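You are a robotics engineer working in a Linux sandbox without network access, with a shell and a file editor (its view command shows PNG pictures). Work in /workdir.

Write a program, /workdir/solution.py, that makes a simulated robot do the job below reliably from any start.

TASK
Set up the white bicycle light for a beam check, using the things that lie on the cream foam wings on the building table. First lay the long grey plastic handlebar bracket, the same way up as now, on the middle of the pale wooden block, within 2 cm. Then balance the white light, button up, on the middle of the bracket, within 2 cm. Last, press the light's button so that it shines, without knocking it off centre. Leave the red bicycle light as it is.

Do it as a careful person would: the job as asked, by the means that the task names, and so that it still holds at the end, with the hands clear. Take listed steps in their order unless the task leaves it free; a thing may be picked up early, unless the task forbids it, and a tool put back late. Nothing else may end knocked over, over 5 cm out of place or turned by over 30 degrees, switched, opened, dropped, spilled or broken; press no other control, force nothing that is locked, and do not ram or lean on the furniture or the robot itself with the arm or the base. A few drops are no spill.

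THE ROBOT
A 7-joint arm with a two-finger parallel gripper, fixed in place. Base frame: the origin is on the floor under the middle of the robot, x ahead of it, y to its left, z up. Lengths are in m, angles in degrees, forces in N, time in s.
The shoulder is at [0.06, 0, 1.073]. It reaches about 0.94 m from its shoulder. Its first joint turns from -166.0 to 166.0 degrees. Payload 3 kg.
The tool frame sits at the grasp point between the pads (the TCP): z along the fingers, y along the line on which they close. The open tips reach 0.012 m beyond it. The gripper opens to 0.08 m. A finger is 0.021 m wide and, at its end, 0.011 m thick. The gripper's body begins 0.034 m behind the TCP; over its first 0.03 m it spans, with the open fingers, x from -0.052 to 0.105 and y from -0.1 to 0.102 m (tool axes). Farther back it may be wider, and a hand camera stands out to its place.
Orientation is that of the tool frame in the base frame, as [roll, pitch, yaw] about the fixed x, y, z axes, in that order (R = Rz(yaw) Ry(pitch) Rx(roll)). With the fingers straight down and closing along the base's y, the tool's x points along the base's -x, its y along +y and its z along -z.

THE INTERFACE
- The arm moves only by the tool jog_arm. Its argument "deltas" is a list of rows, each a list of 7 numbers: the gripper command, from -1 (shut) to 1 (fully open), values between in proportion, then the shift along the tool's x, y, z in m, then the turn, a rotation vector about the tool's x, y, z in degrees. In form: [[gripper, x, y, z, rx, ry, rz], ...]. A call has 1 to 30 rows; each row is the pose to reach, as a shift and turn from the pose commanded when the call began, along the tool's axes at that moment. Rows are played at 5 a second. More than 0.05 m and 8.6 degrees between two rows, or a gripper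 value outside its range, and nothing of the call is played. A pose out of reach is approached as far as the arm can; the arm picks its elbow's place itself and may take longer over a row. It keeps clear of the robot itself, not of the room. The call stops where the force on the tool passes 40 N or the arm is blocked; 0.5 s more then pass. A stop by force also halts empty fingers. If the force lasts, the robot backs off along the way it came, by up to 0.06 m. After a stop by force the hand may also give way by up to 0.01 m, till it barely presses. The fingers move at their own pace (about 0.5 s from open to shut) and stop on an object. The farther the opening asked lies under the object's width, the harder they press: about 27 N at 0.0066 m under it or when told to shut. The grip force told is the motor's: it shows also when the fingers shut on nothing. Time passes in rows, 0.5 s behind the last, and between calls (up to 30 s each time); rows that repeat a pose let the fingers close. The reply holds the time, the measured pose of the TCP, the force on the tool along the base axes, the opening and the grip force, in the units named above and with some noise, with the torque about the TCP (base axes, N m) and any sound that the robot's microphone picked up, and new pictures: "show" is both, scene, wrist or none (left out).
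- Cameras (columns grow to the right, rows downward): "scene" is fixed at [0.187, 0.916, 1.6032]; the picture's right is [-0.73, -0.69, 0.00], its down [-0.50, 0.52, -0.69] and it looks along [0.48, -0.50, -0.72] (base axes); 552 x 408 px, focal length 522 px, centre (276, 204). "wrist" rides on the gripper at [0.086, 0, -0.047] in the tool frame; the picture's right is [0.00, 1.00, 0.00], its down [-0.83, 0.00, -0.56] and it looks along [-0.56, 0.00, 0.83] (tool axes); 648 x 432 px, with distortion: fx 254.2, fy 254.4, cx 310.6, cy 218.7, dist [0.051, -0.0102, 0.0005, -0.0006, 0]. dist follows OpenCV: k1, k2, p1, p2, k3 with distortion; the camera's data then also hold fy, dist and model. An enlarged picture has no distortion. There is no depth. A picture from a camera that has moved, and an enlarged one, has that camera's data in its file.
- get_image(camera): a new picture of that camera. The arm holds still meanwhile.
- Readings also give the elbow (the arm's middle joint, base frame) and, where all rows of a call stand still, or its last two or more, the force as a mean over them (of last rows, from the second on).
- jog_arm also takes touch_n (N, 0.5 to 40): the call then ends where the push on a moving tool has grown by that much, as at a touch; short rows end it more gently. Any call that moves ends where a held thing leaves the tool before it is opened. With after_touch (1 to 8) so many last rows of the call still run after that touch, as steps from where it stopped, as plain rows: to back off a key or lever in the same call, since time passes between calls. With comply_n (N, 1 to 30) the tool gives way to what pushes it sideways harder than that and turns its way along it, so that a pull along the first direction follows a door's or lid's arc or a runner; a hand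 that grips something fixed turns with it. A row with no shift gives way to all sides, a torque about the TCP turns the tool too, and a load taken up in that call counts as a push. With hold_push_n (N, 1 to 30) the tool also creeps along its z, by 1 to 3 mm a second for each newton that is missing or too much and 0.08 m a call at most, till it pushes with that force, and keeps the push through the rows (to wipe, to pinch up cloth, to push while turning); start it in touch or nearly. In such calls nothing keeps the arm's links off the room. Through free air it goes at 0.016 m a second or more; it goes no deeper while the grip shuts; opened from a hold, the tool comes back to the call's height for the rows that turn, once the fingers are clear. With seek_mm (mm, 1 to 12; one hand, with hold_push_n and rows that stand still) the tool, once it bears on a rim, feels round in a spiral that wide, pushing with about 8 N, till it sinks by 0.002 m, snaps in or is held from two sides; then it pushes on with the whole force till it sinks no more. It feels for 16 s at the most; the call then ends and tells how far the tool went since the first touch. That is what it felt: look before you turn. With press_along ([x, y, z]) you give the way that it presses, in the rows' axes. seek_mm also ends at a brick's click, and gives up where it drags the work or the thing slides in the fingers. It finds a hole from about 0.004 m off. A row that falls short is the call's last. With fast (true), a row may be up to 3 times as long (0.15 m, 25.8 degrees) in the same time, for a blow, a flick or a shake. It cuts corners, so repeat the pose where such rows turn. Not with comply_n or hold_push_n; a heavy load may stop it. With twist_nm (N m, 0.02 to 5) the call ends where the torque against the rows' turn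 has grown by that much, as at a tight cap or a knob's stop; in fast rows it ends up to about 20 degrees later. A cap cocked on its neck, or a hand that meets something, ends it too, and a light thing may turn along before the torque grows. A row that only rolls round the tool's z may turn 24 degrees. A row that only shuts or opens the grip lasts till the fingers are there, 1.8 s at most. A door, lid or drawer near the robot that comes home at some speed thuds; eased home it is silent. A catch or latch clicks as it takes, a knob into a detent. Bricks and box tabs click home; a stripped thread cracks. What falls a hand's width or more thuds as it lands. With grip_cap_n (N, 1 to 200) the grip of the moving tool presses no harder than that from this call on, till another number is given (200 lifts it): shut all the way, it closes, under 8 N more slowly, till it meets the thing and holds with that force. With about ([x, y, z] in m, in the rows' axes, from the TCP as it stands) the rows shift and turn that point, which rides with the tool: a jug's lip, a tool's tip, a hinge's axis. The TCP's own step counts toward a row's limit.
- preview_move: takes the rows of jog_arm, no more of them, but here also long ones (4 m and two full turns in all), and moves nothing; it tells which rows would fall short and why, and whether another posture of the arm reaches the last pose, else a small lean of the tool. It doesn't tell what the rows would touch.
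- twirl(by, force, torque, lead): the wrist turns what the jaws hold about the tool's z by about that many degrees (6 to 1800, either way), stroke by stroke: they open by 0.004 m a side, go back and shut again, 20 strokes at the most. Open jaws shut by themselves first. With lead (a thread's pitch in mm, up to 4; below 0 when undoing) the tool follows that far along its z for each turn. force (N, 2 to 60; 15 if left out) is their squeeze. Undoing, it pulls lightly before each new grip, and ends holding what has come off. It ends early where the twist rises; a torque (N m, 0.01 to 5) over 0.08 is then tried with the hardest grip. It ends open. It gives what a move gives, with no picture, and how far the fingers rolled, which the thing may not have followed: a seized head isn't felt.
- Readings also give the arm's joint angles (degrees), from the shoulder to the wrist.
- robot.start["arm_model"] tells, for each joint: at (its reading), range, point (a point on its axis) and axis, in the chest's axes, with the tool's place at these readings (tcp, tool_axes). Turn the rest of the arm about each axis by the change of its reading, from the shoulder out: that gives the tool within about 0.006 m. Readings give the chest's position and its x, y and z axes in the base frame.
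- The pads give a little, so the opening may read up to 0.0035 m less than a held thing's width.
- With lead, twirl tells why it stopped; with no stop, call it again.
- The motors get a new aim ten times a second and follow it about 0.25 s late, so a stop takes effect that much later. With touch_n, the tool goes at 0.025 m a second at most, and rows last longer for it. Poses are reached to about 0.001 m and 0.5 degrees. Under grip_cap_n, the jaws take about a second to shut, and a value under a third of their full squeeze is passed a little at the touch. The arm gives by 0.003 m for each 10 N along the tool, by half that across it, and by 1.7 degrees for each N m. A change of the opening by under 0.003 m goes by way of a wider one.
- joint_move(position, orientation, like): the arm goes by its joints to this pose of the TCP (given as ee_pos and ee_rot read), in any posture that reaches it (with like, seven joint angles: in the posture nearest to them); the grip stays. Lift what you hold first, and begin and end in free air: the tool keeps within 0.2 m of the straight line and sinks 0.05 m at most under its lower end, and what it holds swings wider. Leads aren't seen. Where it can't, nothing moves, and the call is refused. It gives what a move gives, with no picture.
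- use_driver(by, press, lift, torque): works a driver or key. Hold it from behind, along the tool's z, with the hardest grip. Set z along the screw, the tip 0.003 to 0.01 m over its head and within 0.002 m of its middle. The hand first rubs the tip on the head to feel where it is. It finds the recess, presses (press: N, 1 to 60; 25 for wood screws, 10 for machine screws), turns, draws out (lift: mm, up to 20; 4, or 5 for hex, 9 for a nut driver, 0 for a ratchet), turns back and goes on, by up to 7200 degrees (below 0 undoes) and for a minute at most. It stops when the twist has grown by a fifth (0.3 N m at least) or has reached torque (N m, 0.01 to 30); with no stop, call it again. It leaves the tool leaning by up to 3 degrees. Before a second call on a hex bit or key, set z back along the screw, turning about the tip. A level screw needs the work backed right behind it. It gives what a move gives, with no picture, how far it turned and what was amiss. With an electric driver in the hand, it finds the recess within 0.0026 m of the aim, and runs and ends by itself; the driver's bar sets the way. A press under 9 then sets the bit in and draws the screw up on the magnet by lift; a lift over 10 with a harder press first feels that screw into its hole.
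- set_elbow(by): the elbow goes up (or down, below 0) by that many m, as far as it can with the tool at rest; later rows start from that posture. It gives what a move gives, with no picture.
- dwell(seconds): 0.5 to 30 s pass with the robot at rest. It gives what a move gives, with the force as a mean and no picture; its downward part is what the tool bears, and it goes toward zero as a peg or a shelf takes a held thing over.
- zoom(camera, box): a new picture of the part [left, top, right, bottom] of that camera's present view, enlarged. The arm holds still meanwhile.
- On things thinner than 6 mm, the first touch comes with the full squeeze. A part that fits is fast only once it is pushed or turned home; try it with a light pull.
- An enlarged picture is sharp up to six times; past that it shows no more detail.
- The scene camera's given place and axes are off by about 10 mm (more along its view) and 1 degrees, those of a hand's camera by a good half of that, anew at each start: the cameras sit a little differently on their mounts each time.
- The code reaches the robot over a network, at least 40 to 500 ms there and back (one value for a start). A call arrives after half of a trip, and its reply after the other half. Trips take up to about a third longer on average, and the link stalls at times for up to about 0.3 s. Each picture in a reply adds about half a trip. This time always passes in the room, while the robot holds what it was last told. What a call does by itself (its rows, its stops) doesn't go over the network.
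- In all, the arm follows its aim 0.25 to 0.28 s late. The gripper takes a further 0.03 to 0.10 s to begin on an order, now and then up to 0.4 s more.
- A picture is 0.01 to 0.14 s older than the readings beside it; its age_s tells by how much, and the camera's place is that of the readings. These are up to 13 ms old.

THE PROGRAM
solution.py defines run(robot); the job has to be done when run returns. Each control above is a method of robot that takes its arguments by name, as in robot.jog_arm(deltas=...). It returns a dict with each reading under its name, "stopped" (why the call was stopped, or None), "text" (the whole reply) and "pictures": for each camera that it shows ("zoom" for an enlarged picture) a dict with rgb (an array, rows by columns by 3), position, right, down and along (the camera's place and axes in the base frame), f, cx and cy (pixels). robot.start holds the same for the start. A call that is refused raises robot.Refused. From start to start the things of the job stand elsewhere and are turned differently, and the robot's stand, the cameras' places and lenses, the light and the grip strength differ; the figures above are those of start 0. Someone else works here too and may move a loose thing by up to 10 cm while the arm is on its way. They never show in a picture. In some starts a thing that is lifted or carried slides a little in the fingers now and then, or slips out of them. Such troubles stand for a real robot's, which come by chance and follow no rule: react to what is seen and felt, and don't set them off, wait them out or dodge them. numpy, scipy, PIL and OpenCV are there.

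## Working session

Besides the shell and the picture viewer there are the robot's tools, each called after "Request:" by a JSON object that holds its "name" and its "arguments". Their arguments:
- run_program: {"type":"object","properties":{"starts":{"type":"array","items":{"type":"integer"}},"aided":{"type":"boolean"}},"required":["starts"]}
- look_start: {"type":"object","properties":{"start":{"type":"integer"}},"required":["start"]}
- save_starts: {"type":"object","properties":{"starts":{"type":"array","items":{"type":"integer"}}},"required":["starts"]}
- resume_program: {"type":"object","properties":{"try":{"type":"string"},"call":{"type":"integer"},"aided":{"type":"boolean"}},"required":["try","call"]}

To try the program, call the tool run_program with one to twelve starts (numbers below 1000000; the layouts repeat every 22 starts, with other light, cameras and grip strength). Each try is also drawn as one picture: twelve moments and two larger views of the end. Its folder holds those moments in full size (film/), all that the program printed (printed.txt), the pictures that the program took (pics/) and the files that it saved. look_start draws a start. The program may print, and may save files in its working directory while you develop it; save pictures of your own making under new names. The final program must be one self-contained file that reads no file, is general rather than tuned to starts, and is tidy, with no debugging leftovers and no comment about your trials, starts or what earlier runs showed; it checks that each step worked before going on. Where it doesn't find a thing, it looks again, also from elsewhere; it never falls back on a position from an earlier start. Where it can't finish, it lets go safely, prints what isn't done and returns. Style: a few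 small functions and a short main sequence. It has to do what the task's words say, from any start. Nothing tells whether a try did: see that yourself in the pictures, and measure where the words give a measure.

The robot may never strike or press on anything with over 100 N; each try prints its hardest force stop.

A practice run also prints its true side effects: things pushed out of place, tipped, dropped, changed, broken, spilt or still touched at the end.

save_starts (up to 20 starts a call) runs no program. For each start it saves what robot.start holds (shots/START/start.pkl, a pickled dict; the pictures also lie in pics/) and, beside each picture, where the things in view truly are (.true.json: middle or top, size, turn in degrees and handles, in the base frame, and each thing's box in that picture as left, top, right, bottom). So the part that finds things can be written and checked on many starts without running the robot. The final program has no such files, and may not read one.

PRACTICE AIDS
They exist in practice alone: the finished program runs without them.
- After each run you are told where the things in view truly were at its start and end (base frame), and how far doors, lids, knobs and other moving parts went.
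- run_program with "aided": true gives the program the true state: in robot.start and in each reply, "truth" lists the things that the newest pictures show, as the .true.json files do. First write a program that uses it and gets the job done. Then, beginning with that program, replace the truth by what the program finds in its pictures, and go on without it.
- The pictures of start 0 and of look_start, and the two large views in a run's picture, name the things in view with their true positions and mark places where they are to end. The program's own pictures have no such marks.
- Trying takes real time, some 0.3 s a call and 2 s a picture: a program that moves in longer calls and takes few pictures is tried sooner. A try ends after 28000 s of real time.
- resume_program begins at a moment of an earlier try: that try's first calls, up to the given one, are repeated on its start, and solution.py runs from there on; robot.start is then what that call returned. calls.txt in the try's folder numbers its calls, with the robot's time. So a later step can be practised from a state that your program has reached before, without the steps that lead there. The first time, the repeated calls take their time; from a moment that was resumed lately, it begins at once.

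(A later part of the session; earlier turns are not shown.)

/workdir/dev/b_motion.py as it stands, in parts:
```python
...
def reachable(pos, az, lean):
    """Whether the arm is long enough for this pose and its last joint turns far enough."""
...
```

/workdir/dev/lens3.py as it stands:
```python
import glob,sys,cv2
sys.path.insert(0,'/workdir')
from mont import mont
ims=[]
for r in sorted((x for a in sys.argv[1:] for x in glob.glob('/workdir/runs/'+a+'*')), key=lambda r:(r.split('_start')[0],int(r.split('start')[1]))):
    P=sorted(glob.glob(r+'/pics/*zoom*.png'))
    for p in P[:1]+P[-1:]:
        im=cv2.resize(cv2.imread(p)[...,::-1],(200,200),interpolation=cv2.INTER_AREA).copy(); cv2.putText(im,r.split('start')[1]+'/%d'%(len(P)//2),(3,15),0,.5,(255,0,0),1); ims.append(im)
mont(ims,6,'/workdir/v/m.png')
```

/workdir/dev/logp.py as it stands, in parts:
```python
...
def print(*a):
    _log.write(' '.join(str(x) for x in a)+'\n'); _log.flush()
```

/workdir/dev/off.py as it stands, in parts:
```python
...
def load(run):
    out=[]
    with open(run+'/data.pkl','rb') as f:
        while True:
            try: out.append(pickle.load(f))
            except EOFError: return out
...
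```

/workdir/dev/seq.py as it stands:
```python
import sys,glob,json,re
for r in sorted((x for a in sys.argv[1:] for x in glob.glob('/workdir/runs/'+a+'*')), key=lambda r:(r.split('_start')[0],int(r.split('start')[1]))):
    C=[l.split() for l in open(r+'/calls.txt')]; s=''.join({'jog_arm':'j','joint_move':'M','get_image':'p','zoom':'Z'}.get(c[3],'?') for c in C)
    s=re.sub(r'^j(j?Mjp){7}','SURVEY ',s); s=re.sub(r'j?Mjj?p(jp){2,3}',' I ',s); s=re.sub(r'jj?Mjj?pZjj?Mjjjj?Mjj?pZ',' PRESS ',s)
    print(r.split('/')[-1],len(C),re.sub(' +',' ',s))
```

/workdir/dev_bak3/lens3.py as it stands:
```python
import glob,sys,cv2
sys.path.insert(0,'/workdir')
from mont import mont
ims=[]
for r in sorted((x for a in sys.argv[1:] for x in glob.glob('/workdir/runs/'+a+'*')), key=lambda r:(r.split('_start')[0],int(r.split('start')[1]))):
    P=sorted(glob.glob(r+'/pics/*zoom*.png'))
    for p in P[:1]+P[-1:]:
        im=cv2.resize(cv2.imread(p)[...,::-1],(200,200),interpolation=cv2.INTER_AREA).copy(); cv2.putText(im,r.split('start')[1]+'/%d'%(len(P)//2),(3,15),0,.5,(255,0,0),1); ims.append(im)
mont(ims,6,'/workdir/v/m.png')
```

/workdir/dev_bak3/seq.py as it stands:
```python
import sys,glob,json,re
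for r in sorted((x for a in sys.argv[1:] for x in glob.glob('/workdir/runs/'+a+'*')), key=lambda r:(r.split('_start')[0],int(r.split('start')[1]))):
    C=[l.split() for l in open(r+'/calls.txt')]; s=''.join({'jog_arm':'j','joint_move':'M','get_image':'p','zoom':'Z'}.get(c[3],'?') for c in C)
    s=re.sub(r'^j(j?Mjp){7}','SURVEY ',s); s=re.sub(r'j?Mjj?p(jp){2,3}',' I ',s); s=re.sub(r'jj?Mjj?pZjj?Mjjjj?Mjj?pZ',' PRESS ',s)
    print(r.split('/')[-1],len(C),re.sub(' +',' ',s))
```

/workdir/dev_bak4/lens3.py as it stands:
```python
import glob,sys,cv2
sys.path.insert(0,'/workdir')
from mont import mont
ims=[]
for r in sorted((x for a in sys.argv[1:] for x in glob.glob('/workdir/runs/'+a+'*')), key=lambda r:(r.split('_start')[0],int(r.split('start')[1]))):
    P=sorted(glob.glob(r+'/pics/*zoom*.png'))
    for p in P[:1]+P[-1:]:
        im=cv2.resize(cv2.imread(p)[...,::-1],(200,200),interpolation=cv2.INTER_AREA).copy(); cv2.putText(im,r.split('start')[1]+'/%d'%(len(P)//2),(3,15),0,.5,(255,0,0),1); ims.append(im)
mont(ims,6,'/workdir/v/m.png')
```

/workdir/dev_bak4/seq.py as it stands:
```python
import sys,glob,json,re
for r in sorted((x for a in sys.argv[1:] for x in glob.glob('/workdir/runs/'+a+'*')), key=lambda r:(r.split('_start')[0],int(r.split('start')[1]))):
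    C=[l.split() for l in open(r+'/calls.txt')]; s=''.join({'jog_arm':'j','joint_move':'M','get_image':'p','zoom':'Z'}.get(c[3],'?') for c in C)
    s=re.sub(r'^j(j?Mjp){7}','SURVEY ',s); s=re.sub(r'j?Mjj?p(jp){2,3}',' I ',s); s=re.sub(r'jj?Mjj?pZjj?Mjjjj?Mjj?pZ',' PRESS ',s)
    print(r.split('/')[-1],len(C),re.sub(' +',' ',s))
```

View /workdir/v/m.png

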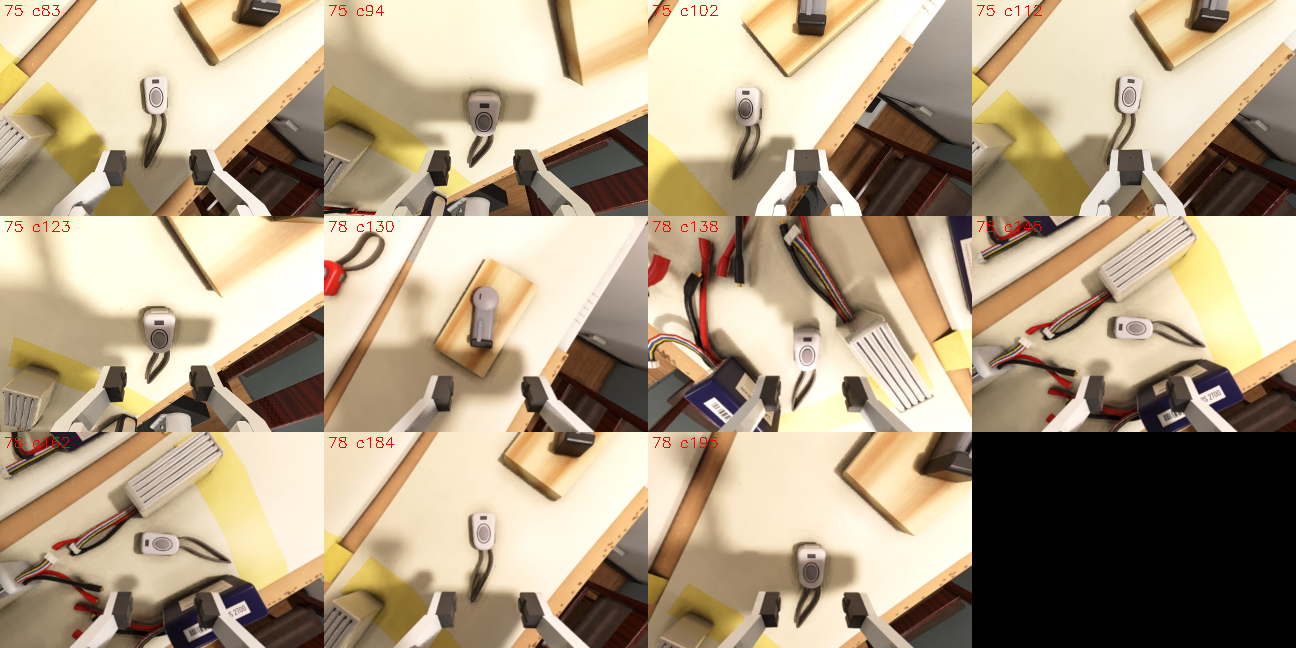

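Request:
{"name": "run_program", "arguments": {"starts": [80,81,82,83,84,85]}}

```text
start 80: the program ran to its end; ended at 410 s after 220 calls; force stops 0; side effects: none; picture: runs/044_start80/film.png
truly, at the start (base frame, m): handlebar bracket middle [0.576, 0.758, 0.897], turned -90.0 degrees; spruce block middle [0.698, 0.448, 0.898], turned 173.0 degrees; white bicycle light middle [0.625, 0.329, 0.903], turned 5.0 degrees; white light button middle [0.628, 0.329, 0.913], slid to -0.0 (shut 0.0, open 0.001); blue battery pack middle [0.293, 0.329, 0.915], turned -96.0 degrees; foam wing middle [0.289, 0.432, 0.884], turned -90.0 degrees; balance lead middle [0.202, 0.324, 0.911], turned to -0.1 degrees (shut -80.0, open 80.0); black battery lead middle [0.217, 0.331, 0.898], turned to -0.3 degrees (shut -70.0, open 70.0); white battery pack middle [0.344, 0.489, 0.904], turned -88.0 degrees; black battery lead middle [0.179, 0.366, 0.902], turned to 0.0 degrees (shut -80.0, open 80.0); red battery lead middle [0.149, 0.364, 0.925], turned to -0.0 degrees (shut -80.0, open 80.0); rubber strap middle [0.679, 0.329, 0.898], turned to 0.2 degrees (shut -85.0, open 85.0); black battery lead middle [0.263, 0.479, 0.892], turned to -0.4 degrees (shut -70.0, open 70.0); red battery lead middle [0.259, 0.484, 0.893], turned to -0.6 degrees (shut -70.0, open 70.0); red battery lead middle [0.169, 0.388, 0.894], turned to 0.0 degrees (shut -80.0, open 80.0); black battery lead middle [0.133, 0.357, 0.913], turned to -0.0 degrees (shut -80.0, open 80.0)
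truly, at the end (base frame, m): handlebar bracket middle [0.694, 0.451, 0.918], turned -149.0 degrees; spruce block middle [0.698, 0.448, 0.898], turned 173.0 degrees; white bicycle light middle [0.698, 0.457, 0.936], turned -153.0 degrees; white light button middle [0.695, 0.456, 0.946], slid to -0.0 (shut 0.0, open 0.001); rubber strap middle [0.648, 0.436, 0.933], turned to -3.9 degrees (shut -85.0, open 85.0); red light button middle [0.675, 0.65, 0.91], slid to -0.0 (shut 0.0, open 0.001); red bicycle light middle [0.672, 0.65, 0.9], turned 0.0 degrees; foam wing middle [0.289, 0.432, 0.884], turned -90.0 degrees; white battery pack middle [0.344, 0.49, 0.904], turned -88.0 degrees; rubber strap middle [0.727, 0.631, 0.896], turned to 0.2 degrees (shut -85.0, open 85.0); blue battery pack middle [0.293, 0.329, 0.915], turned -96.0 degrees; fibreboard building board middle [0.373, 0.555, 0.874], turned -90.0 degrees; blue battery pack middle [0.303, 0.607, 0.914], turned -94.0 degrees; black battery lead middle [0.263, 0.479, 0.892], turned to -0.5 degrees (shut -70.0, open 70.0); red battery lead middle [0.259, 0.484, 0.893], turned to -1.0 degrees (shut -70.0, open 70.0); foam wing middle [0.285, 0.688, 0.883], turned -90.0 degrees
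truly, parts that move: white light button slides from 0 (shut) to 1 (open) mm: -0 at the start, -0 to -0 on the way, -0 at the end; balance lead turns from -80 (shut) to 80 (open) degrees: -0.1 at the start, -1.9 to -0 on the way, -1.9 at the end; black battery lead turns from -70 (shut) to 70 (open) degrees: -0.3 at the start, -1.4 to -0.3 on the way, -1.4 at the end; black battery lead turns from -80 (shut) to 80 (open) degrees: 0 at the start, 0 to 0 on the way, 0 at the end; red battery lead turns from -80 (shut) to 80 (open) degrees: -0 at the start, -0 to -0 on the way, -0 at the end; rubber strap turns from -85 (shut) to 85 (open) degrees: 0.2 at the start, -6.2 to 32 on the way, 32 at the end; black battery lead turns from -70 (shut) to 70 (open) degrees: -0.4 at the start, -0.5 to -0.4 on the way, -0.5 at the end; red battery lead turns from -70 (shut) to 70 (open) degrees: -0.6 at the start, -1 to -0.6 on the way, -1 at the end

start 81: the program ran to its end; ended at 237 s after 122 calls; force stops 0; side effects: none; picture: runs/044_start81/film.png
truly, at the start (base frame, m): handlebar bracket middle [0.516, 0.662, 0.902], turned -90.0 degrees; spruce block middle [0.663, 0.393, 0.9], turned 11.0 degrees; white bicycle light middle [0.525, 0.412, 0.899], turned 79.0 degrees; white light button middle [0.526, 0.416, 0.908], slid to -0.0 (shut 0.0, open 0.001); blue battery pack middle [0.293, 0.329, 0.915], turned -96.0 degrees; foam wing middle [0.289, 0.432, 0.884], turned -90.0 degrees; rubber strap middle [0.539, 0.464, 0.891], turned to 0.2 degrees (shut -85.0, open 85.0); white battery pack middle [0.344, 0.489, 0.904], turned -88.0 degrees
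truly, at the end (base frame, m): handlebar bracket middle [0.665, 0.395, 0.92], turned 28.0 degrees; spruce block middle [0.663, 0.393, 0.9], turned 11.0 degrees; white bicycle light middle [0.669, 0.4, 0.938], turned -157.0 degrees; white light button middle [0.666, 0.399, 0.948], slid to -0.0 (shut 0.0, open 0.001); rubber strap middle [0.617, 0.382, 0.933], turned to 4.8 degrees (shut -85.0, open 85.0); foam wing middle [0.289, 0.432, 0.884], turned -90.0 degrees; white battery pack middle [0.344, 0.49, 0.904], turned -88.0 degrees; blue battery pack middle [0.293, 0.329, 0.915], turned -96.0 degrees; red light button middle [0.675, 0.65, 0.91], slid to -0.0 (shut 0.0, open 0.001); red bicycle light middle [0.672, 0.65, 0.9], turned 0.0 degrees; rubber strap middle [0.727, 0.631, 0.896], turned to 0.2 degrees (shut -85.0, open 85.0); fibreboard building board middle [0.373, 0.555, 0.874], turned -90.0 degrees; blue battery pack middle [0.303, 0.607, 0.914], turned -94.0 degrees; foam wing middle [0.285, 0.688, 0.883], turned -90.0 degrees
truly, parts that move: white light button slides from 0 (shut) to 1 (open) mm: -0 at the start, -0 to -0 on the way, -0 at the end; rubber strap turns from -85 (shut) to 85 (open) degrees: 0.2 at the start, 0.2 to 0.2 on the way, 0.2 at the end; red light button slides from 0 (shut) to 1 (open) mm: -0 at the start, -0 to -0 on the way, -0 at the end; black battery lead turns from -70 (shut) to 70 (open) degrees: -0.4 at the start, -0.4 to -0.4 on the way, -0.4 at the end; red battery lead turns from -70 (shut) to 70 (open) degrees: -0.6 at the start, -0.6 to -0.6 on the way, -0.6 at the end; balance lead turns from -80 (shut) to 80 (open) degrees: -0.9 at the start, -0.9 to -0.9 on the way, -0.9 at the end; red battery lead turns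 from -70 (shut) to 70 (open) degrees: -0.5 at the start, -0.5 to -0.5 on the way, -0.5 at the end; black battery lead turns from -70 (shut) to 70 (open) degrees: -0.3 at the start, -0.3 to -0.3 on the way, -0.3 at the end

start 82: the program ran to its end; ended at 292 s after 148 calls; force stops 0; side effects: none; picture: runs/044_start82/film.png
truly, at the start (base frame, m): handlebar bracket middle [0.61, 0.663, 0.902], turned -90.0 degrees; spruce block middle [0.602, 0.46, 0.897], turned 161.0 degrees; white bicycle light middle [0.39, 0.417, 0.898], turned -157.0 degrees; white light button middle [0.387, 0.416, 0.908], slid to -0.0 (shut 0.0, open 0.001); blue battery pack middle [0.293, 0.329, 0.915], turned -96.0 degrees; rubber strap middle [0.339, 0.399, 0.893], turned to 0.2 degrees (shut -85.0, open 85.0); foam wing middle [0.289, 0.432, 0.884], turned -90.0 degrees; white battery pack middle [0.344, 0.49, 0.904], turned -88.0 degrees; balance lead middle [0.202, 0.324, 0.911], turned to -0.1 degrees (shut -80.0, open 80.0); red battery lead middle [0.214, 0.345, 0.9], turned to -0.5 degrees (shut -70.0, open 70.0); black battery lead middle [0.263, 0.479, 0.892], turned to -0.4 degrees (shut -70.0, open 70.0); black battery lead middle [0.217, 0.331, 0.898], turned to -0.3 degrees (shut -70.0, open 70.0); red battery lead middle [0.259, 0.484, 0.893], turned to -0.6 degrees (shut -70.0, open 70.0); balance lead middle [0.227, 0.485, 0.9], turned to -0.9 degrees (shut -80.0, open 80.0); blue battery pack middle [0.303, 0.607, 0.914], turned -94.0 degrees; fibreboard building board middle [0.372, 0.555, 0.874], turned -90.0 degrees
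truly, at the end (base frame, m): handlebar bracket middle [0.601, 0.462, 0.917], turned -145.0 degrees; spruce block middle [0.602, 0.46, 0.897], turned 161.0 degrees; white bicycle light middle [0.6, 0.463, 0.936], turned -145.0 degrees; white light button middle [0.598, 0.462, 0.945], slid to -0.0 (shut 0.0, open 0.001); rubber strap middle [0.554, 0.435, 0.933], turned to -1.1 degrees (shut -85.0, open 85.0); white battery pack middle [0.344, 0.49, 0.904], turned -88.0 degrees; foam wing middle [0.289, 0.432, 0.884], turned -90.0 degrees; blue battery pack middle [0.293, 0.329, 0.915], turned -96.0 degrees; fibreboard building board middle [0.373, 0.555, 0.874], turned -90.0 degrees; blue battery pack middle [0.303, 0.607, 0.914], turned -94.0 degrees; balance lead middle [0.227, 0.485, 0.9], turned to -1.6 degrees (shut -80.0, open 80.0); red light button middle [0.675, 0.651, 0.91], slid to -0.0 (shut 0.0, open 0.001); red bicycle light middle [0.672, 0.65, 0.9], turned 0.0 degrees; red battery lead middle [0.214, 0.345, 0.9], turned to -0.6 degrees (shut -70.0, open 70.0); foam wing middle [0.285, 0.688, 0.883], turned -90.0 degrees; black battery lead middle [0.217, 0.331, 0.898], turned to -0.8 degrees (shut -70.0, open 70.0)
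truly, parts that move: white light button slides from 0 (shut) to 1 (open) mm: -0 at the start, -0 to -0 on the way, -0 at the end; rubber strap turns from -85 (shut) to 85 (open) degrees: 0.2 at the start, -1.1 to 26.1 on the way, -1.1 at the end; balance lead turns from -80 (shut) to 80 (open) degrees: -0.1 at the start, -0.2 to -0.1 on the way, -0.2 at the end; red battery lead turns from -70 (shut) to 70 (open) degrees: -0.5 at the start, -0.6 to -0.5 on the way, -0.6 at the end; black battery lead turns from -70 (shut) to 70 (open) degrees: -0.4 at the start, -0.4 to -0.4 on the way, -0.4 at the end; black battery lead turns from -70 (shut) to 70 (open) degrees: -0.3 at the start, -0.4 to -0.3 on the way, -0.4 at the end; red battery lead turns from -70 (shut) to 70 (open) degrees: -0.6 at the start, -0.7 to -0.6 on the way, -0.7 at the end; balance lead turns from -80 (shut) to 80 (open) degrees: -0.9 at the start, -1.2 to -0.9 on the way, -1.2 at the end

start 83: the program ran to its end; ended at 356 s after 171 calls; force stops 0; side effects: none; picture: runs/044_start83/film.png
truly, at the start (base frame, m): handlebar bracket middle [0.434, 0.739, 0.9], turned -90.0 degrees; spruce block middle [0.782, 0.514, 0.897], turned -179.0 degrees; white bicycle light middle [0.467, 0.377, 0.903], turned 47.0 degrees; white light button middle [0.469, 0.38, 0.912], slid to -0.0 (shut 0.0, open 0.001); blue battery pack middle [0.293, 0.379, 0.915], turned -96.0 degrees; balance lead middle [0.202, 0.374, 0.911], turned to -0.1 degrees (shut -80.0, open 80.0); black battery lead middle [0.217, 0.381, 0.898], turned to -0.3 degrees (shut -70.0, open 70.0); red battery lead middle [0.214, 0.395, 0.9], turned to -0.5 degrees (shut -70.0, open 70.0); red battery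 lead middle [0.149, 0.414, 0.925], turned to -0.0 degrees (shut -80.0, open 80.0); foam wing middle [0.289, 0.482, 0.884], turned -90.0 degrees; black battery lead middle [0.179, 0.416, 0.902], turned to 0.0 degrees (shut -80.0, open 80.0); black battery lead middle [0.133, 0.407, 0.913], turned to -0.0 degrees (shut -80.0, open 80.0); red battery lead middle [0.105, 0.389, 0.922], turned to -0.3 degrees (shut -70.0, open 70.0); black battery lead middle [0.109, 0.38, 0.915], turned to -0.2 degrees (shut -70.0, open 70.0); balance lead middle [0.119, 0.381, 0.905], turned to -0.1 degrees (shut -80.0, open 80.0); red battery lead middle [0.169, 0.438, 0.894], turned to 0.0 degrees (shut -80.0, open 80.0)
truly, at the end (base frame, m): handlebar bracket middle [0.782, 0.514, 0.917], turned -148.0 degrees; spruce block middle [0.782, 0.514, 0.897], turned -179.0 degrees; white bicycle light middle [0.782, 0.514, 0.936], turned -150.0 degrees; white light button middle [0.779, 0.513, 0.946], slid to -0.0 (shut 0.0, open 0.001); rubber strap middle [0.733, 0.49, 0.933], turned to -0.8 degrees (shut -85.0, open 85.0); red light button middle [0.675, 0.7, 0.91], slid to -0.0 (shut 0.0, open 0.001); rubber strap middle [0.727, 0.681, 0.896], turned to 0.2 degrees (shut -85.0, open 85.0); red bicycle light middle [0.672, 0.7, 0.9], turned 0.0 degrees; foam wing middle [0.289, 0.482, 0.884], turned -90.0 degrees; white battery pack middle [0.344, 0.54, 0.904], turned -88.0 degrees; blue battery pack middle [0.293, 0.379, 0.915], turned -96.0 degrees; fibreboard building board middle [0.373, 0.605, 0.874], turned -90.0 degrees; black battery lead middle [0.263, 0.529, 0.892], turned to -0.5 degrees (shut -70.0, open 70.0); blue battery pack middle [0.303, 0.657, 0.914], turned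 -94.0 degrees
truly, parts that move: white light button slides from 0 (shut) to 1 (open) mm: -0 at the start, -0 to -0 on the way, -0 at the end; balance lead turns from -80 (shut) to 80 (open) degrees: -0.1 at the start, -0.1 to -0.1 on the way, -0.1 at the end; black battery lead turns from -70 (shut) to 70 (open) degrees: -0.3 at the start, -0.4 to -0.3 on the way, -0.4 at the end; red battery lead turns from -70 (shut) to 70 (open) degrees: -0.5 at the start, -0.6 to -0.5 on the way, -0.6 at the end; red battery lead turns from -80 (shut) to 80 (open) degrees: -0 at the start, -0 to -0 on the way, -0 at the end; black battery lead turns from -80 (shut) to 80 (open) degrees: 0 at the start, 0 to 0 on the way, 0 at the end; black battery lead turns from -80 (shut) to 80 (open) degrees: -0 at the start, -0 to -0 on the way, -0 at the end; red battery lead turns from -70 (shut) to 70 (open) degrees: -0.3 at the start, -0.3 to -0.3 on the way, -0.3 at the end

start 84: the program ran to its end; ended at 155 s after 71 calls; force stops 0; side effects: none; picture: runs/044_start84/film.png
truly, at the start (base frame, m): handlebar bracket middle [0.572, 0.726, 0.901], turned -90.0 degrees; spruce block middle [0.753, 0.501, 0.898], turned -169.0 degrees; white bicycle light middle [0.558, 0.391, 0.902], turned -82.0 degrees; white light button middle [0.559, 0.389, 0.912], slid to -0.0 (shut 0.0, open 0.001); blue battery pack middle [0.343, 0.379, 0.915], turned -96.0 degrees; balance lead middle [0.252, 0.374, 0.911], turned to -0.1 degrees (shut -80.0, open 80.0); black battery lead middle [0.267, 0.381, 0.898], turned to -0.3 degrees (shut -70.0, open 70.0); red battery lead middle [0.264, 0.395, 0.9], turned to -0.5 degrees (shut -70.0, open 70.0); red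 battery lead middle [0.199, 0.414, 0.925], turned to -0.0 degrees (shut -80.0, open 80.0); black battery lead middle [0.159, 0.38, 0.915], turned to -0.2 degrees (shut -70.0, open 70.0); balance lead middle [0.168, 0.381, 0.905], turned to -0.1 degrees (shut -80.0, open 80.0); black battery lead middle [0.229, 0.416, 0.902], turned to 0.0 degrees (shut -80.0, open 80.0); black battery lead middle [0.183, 0.407, 0.913], turned to -0.0 degrees (shut -80.0, open 80.0); red battery lead middle [0.219, 0.438, 0.894], turned to 0.0 degrees (shut -80.0, open 80.0); foam wing middle [0.339, 0.482, 0.884], turned -90.0 degrees; black battery lead middle [0.222, 0.489, 0.903], turned to 0.0 degrees (shut -80.0, open 80.0)
truly, at the end (base frame, m): handlebar bracket middle [0.646, 0.756, 0.9], turned -90.0 degrees; spruce block middle [0.753, 0.501, 0.898], turned -169.0 degrees; white bicycle light middle [0.558, 0.391, 0.902], turned -82.0 degrees; white light button middle [0.559, 0.389, 0.912], slid to -0.0 (shut 0.0, open 0.001); white battery pack middle [0.394, 0.54, 0.904], turned -88.0 degrees; blue battery pack middle [0.353, 0.657, 0.914], turned -94.0 degrees; fibreboard building board middle [0.422, 0.605, 0.874], turned -90.0 degrees; foam wing middle [0.339, 0.482, 0.884], turned -90.0 degrees; foam wing middle [0.335, 0.738, 0.883], turned -90.0 degrees; black battery lead middle [0.313, 0.529, 0.892], turned to -0.4 degrees (shut -70.0, open 70.0); red battery lead middle [0.309, 0.534, 0.893], turned to -0.6 degrees (shut -70.0, open 70.0); balance lead middle [0.277, 0.535, 0.9], turned to -1.0 degrees (shut -80.0, open 80.0); red battery lead middle [0.277, 0.663, 0.899], turned to -0.2 degrees (shut -70.0, open 70.0); black battery lead middle [0.275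, 0.658, 0.899], turned to -0.2 degrees (shut -70.0, open 70.0); balance lead middle [0.252, 0.656, 0.9], turned to -0.2 degrees (shut -80.0, open 80.0); black battery lead middle [0.258, 0.525, 0.89], turned to 0.0 degrees (shut -80.0, open 80.0)
truly, parts that move: white light button slides from 0 (shut) to 1 (open) mm: -0 at the start, -0 to -0 on the way, -0 at the end; balance lead turns from -80 (shut) to 80 (open) degrees: -0.1 at the start, -0.1 to -0.1 on the way, -0.1 at the end; black battery lead turns from -70 (shut) to 70 (open) degrees: -0.3 at the start, -0.3 to -0.3 on the way, -0.3 at the end; red battery lead turns from -70 (shut) to 70 (open) degrees: -0.5 at the start, -0.5 to -0.5 on the way, -0.5 at the end; red battery lead turns from -80 (shut) to 80 (open) degrees: -0 at the start, -0 to -0 on the way, -0 at the end; black battery lead turns from -70 (shut) to 70 (open) degrees: -0.2 at the start, -0.2 to -0.2 on the way, -0.2 at the end; balance lead turns from -80 (shut) to 80 (open) degrees: -0.1 at the start, -0.1 to -0.1 on the way, -0.1 at the end; black battery lead turns from -80 (shut) to 80 (open) degrees: 0 at the start, 0 to 0 on the way, 0 at the end
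Stopped: the bracket is out of reach
Not done: the bracket is not on the middle of the wooden block.
Not done: the white light is not on the middle of the bracket.
Not done: the white light is not switched on.

start 85: the program ran to its end; ended at 246 s after 122 calls; force stops 0; side effects: none; picture: runs/044_start85/film.png
truly, at the start (base frame, m): handlebar bracket middle [0.766, -0.566, 0.897], turned 180.0 degrees; spruce block middle [0.427, -0.789, 0.899], turned -103.0 degrees; white bicycle light middle [0.468, -0.454, 0.896], turned -139.0 degrees; white light button middle [0.466, -0.456, 0.906], slid to -0.0 (shut 0.0, open 0.001); rubber strap middle [0.424, -0.487, 0.893], turned to 0.2 degrees (shut -85.0, open 85.0); blue battery pack middle [0.329, -0.293, 0.915], turned 174.0 degrees; foam wing middle [0.432, -0.289, 0.884], turned -180.0 degrees; black battery lead middle [0.331, -0.217, 0.898], turned to -0.3 degrees (shut -70.0, open 70.0); white battery pack middle [0.49, -0.344, 0.904], turned -178.0 degrees; balance lead middle [0.324, -0.202, 0.911], turned to -0.1 degrees (shut -80.0, open 80.0); red battery lead middle [0.345, -0.214, 0.9], turned to -0.5 degrees (shut -70.0, open 70.0); black battery lead middle [0.366, -0.179, 0.902], turned to 0.0 degrees (shut -80.0, open 80.0); red battery lead middle [0.364, -0.149, 0.925], turned to -0.0 degrees (shut -80.0, open 80.0); red battery lead middle [0.388, -0.169, 0.894], turned to 0.0 degrees (shut -80.0, open 80.0); balance lead middle [0.485, -0.227, 0.9], turned to -0.9 degrees (shut -80.0, open 80.0); black battery lead middle [0.357, -0.133, 0.913], turned to -0.0 degrees (shut -80.0, open 80.0)
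truly, at the end (base frame, m): handlebar bracket middle [0.429, -0.793, 0.919], turned 111.0 degrees; spruce block middle [0.427, -0.789, 0.899], turned -103.0 degrees; white bicycle light middle [0.43, -0.795, 0.938], turned 110.0 degrees; white light button middle [0.429, -0.792, 0.947], slid to -0.0 (shut 0.0, open 0.001); rubber strap middle [0.415, -0.743, 0.935], turned to -3.1 degrees (shut -85.0, open 85.0); red light button middle [0.651, -0.675, 0.91], slid to -0.0 (shut 0.0, open 0.001); rubber strap middle [0.631, -0.727, 0.896], turned to 0.2 degrees (shut -85.0, open 85.0); red bicycle light middle [0.65, -0.672, 0.9], turned -90.0 degrees; foam wing middle [0.432, -0.289, 0.884], turned 180.0 degrees; white battery pack middle [0.49, -0.344, 0.904], turned -178.0 degrees; blue battery pack middle [0.329, -0.293, 0.915], turned 174.0 degrees; fibreboard building board middle [0.555, -0.373, 0.874], turned -180.0 degrees; blue battery pack middle [0.607, -0.303, 0.914], turned 176.0 degrees
truly, parts that move: white light button slides from 0 (shut) to 1 (open) mm: -0 at the start, -0 to -0 on the way, -0 at the end; rubber strap turns from -85 (shut) to 85 (open) degrees: 0.2 at the start, 0.2 to 0.2 on the way, 0.2 at the end; black battery lead turns from -70 (shut) to 70 (open) degrees: -0.3 at the start, -0.3 to -0.3 on the way, -0.3 at the end; balance lead turns from -80 (shut) to 80 (open) degrees: -0.1 at the start, -0.1 to -0.1 on the way, -0.1 at the end; red battery lead turns from -70 (shut) to 70 (open) degrees: -0.5 at the start, -0.5 to -0.5 on the way, -0.5 at the end; black battery lead turns from -80 (shut) to 80 (open) degrees: 0 at the start, 0 to 0 on the way, 0 at the end; red battery lead turns from -80 (shut) to 80 (open) degrees: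 -0 at the start, -0 to -0 on the way, -0 at the end; red battery lead turns from -80 (shut) to 80 (open) degrees: 0 at the start, 0 to 0 on the way, 0 at the end
```

```bash
cd /workdir; python3 dev/seq.py 044; python3 dev/lens3.py 044; cat runs/044*/printed.txt
```

```text
044_start80 220 SURVEY I I I jMjpjjjjjjjj I jMjpjjjjpjjjjj I jMjpjjjj I I jjMjpjjjj I I jMjpjjjjjjpjjjjj I PRESS I PRESS I j
044_start81 122 SURVEY I I I jMjpjjjjpjjjjj I jMjpjjjjjpjjjjj I PRESS I j
044_start82 148 SURVEY I I I jMjpjjjjpjjjjj I jMjp I I jjMjpjjjjjpjjjjj I PRESS I j
044_start83 171 SURVEY I I I jMjpjjjjpjjjjj I jMjpjjjjjpjjjjj I PRESS I PRESS I PRESS I j
044_start84 71 SURVEY I I I jMjp I I j
044_start85 122 SURVEY I I I jMjpjjjjpjjjjj I jMjpjjjjjjpjjjjj I PRESS I j
Stopped: the bracket is out of reach
Not done: the bracket is not on the middle of the wooden block.
Not done: the white light is not on the middle of the bracket.
Not done: the white light is not switched on.
```

View /workdir/v/m.png

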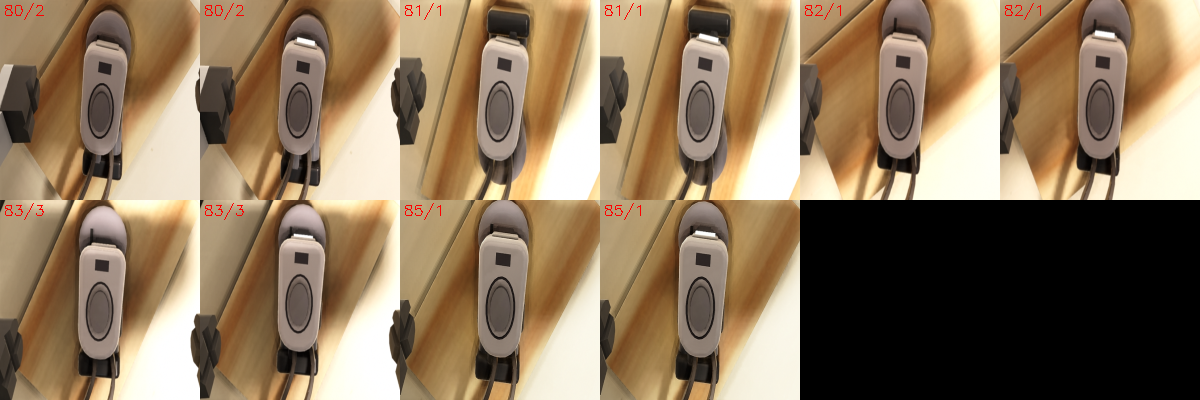

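```bash
cd /workdir; python3 - <<'E'
import numpy as np, solution as S
for z in (0.912,0.927):
    print(z,[(l,round(max(r for r in np.arange(.7,1,.001) if S.reachable(S.SHOULDER*[1,1,0]+[r,0,z],0,l)),3)) for l in (18,24,30,35,40,45,50,55,60)])
import glob,cv2
P=sorted(glob.glob('runs/044_start84/pics/*wrist.png')); print(P[-7:])
cv2.imwrite('v/m.png',np.hstack([cv2.imread(p) for p in (P[-7],P[-3])]))
import json
d=json.load(open(glob.glob('shots/12/pics/*scene*.true.json')[0]))
print([t for t in (d if isinstance(d,list) else d.get('things',d)) if 'bracket' in t['name']])
E
tail -22 runs/044_start84/calls.txt | tr '\n' ';'
```

```text
0.912 [(18, np.float64(0.862)), (24, np.float64(0.879)), (30, np.float64(0.893)), (35, np.float64(0.904)), (40, np.float64(0.912)), (45, np.float64(0.918)), (50, np.float64(0.923)), (55, np.float64(0.925)), (60, np.float64(0.925))]
0.927 [(18, np.float64(0.861)), (24, np.float64(0.879)), (30, np.float64(0.894)), (35, np.float64(0.904)), (40, np.float64(0.913)), (45, np.float64(0.92)), (50, np.float64(0.925)), (55, np.float64(0.927)), (60, np.float64(0.927))]
['runs/044_start84/pics/065_wrist.png', 'runs/044_start84/pics/071_wrist.png', 'runs/044_start84/pics/073_wrist.png', 'runs/044_start84/pics/076_wrist.png', 'runs/044_start84/pics/081_wrist.png', 'runs/044_start84/pics/083_wrist.png', 'runs/044_start84/pics/085_wrist.png']
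[{'name': 'handlebar bracket', 'centre': [0.602, 0.751, 0.897], 'size': [0.085, 0.036, 0.022], 'yaw': -90.0, 'tilt': 3, 'foot_top_z': [0.884, 0.911], 'box': [400, 179, 426, 206]}]
50 118.9 s jog_arm;51 120.9 s joint_move;52 122.1 s jog_arm;53 122.2 s get_image;54 123.5 s jog_arm;55 125.4 s joint_move;56 126.4 s jog_arm;57 130.1 s jog_arm;58 130.2 s get_image;59 131.5 s jog_arm;60 131.6 s get_image;61 133.0 s jog_arm;62 133.1 s get_image;63 139.1 s joint_move;64 140.1 s jog_arm;65 144.3 s jog_arm;66 144.4 s get_image;67 145.8 s jog_arm;68 145.9 s get_image;69 147.4 s jog_arm;70 147.5 s get_image;71 154.5 s jog_arm;
```

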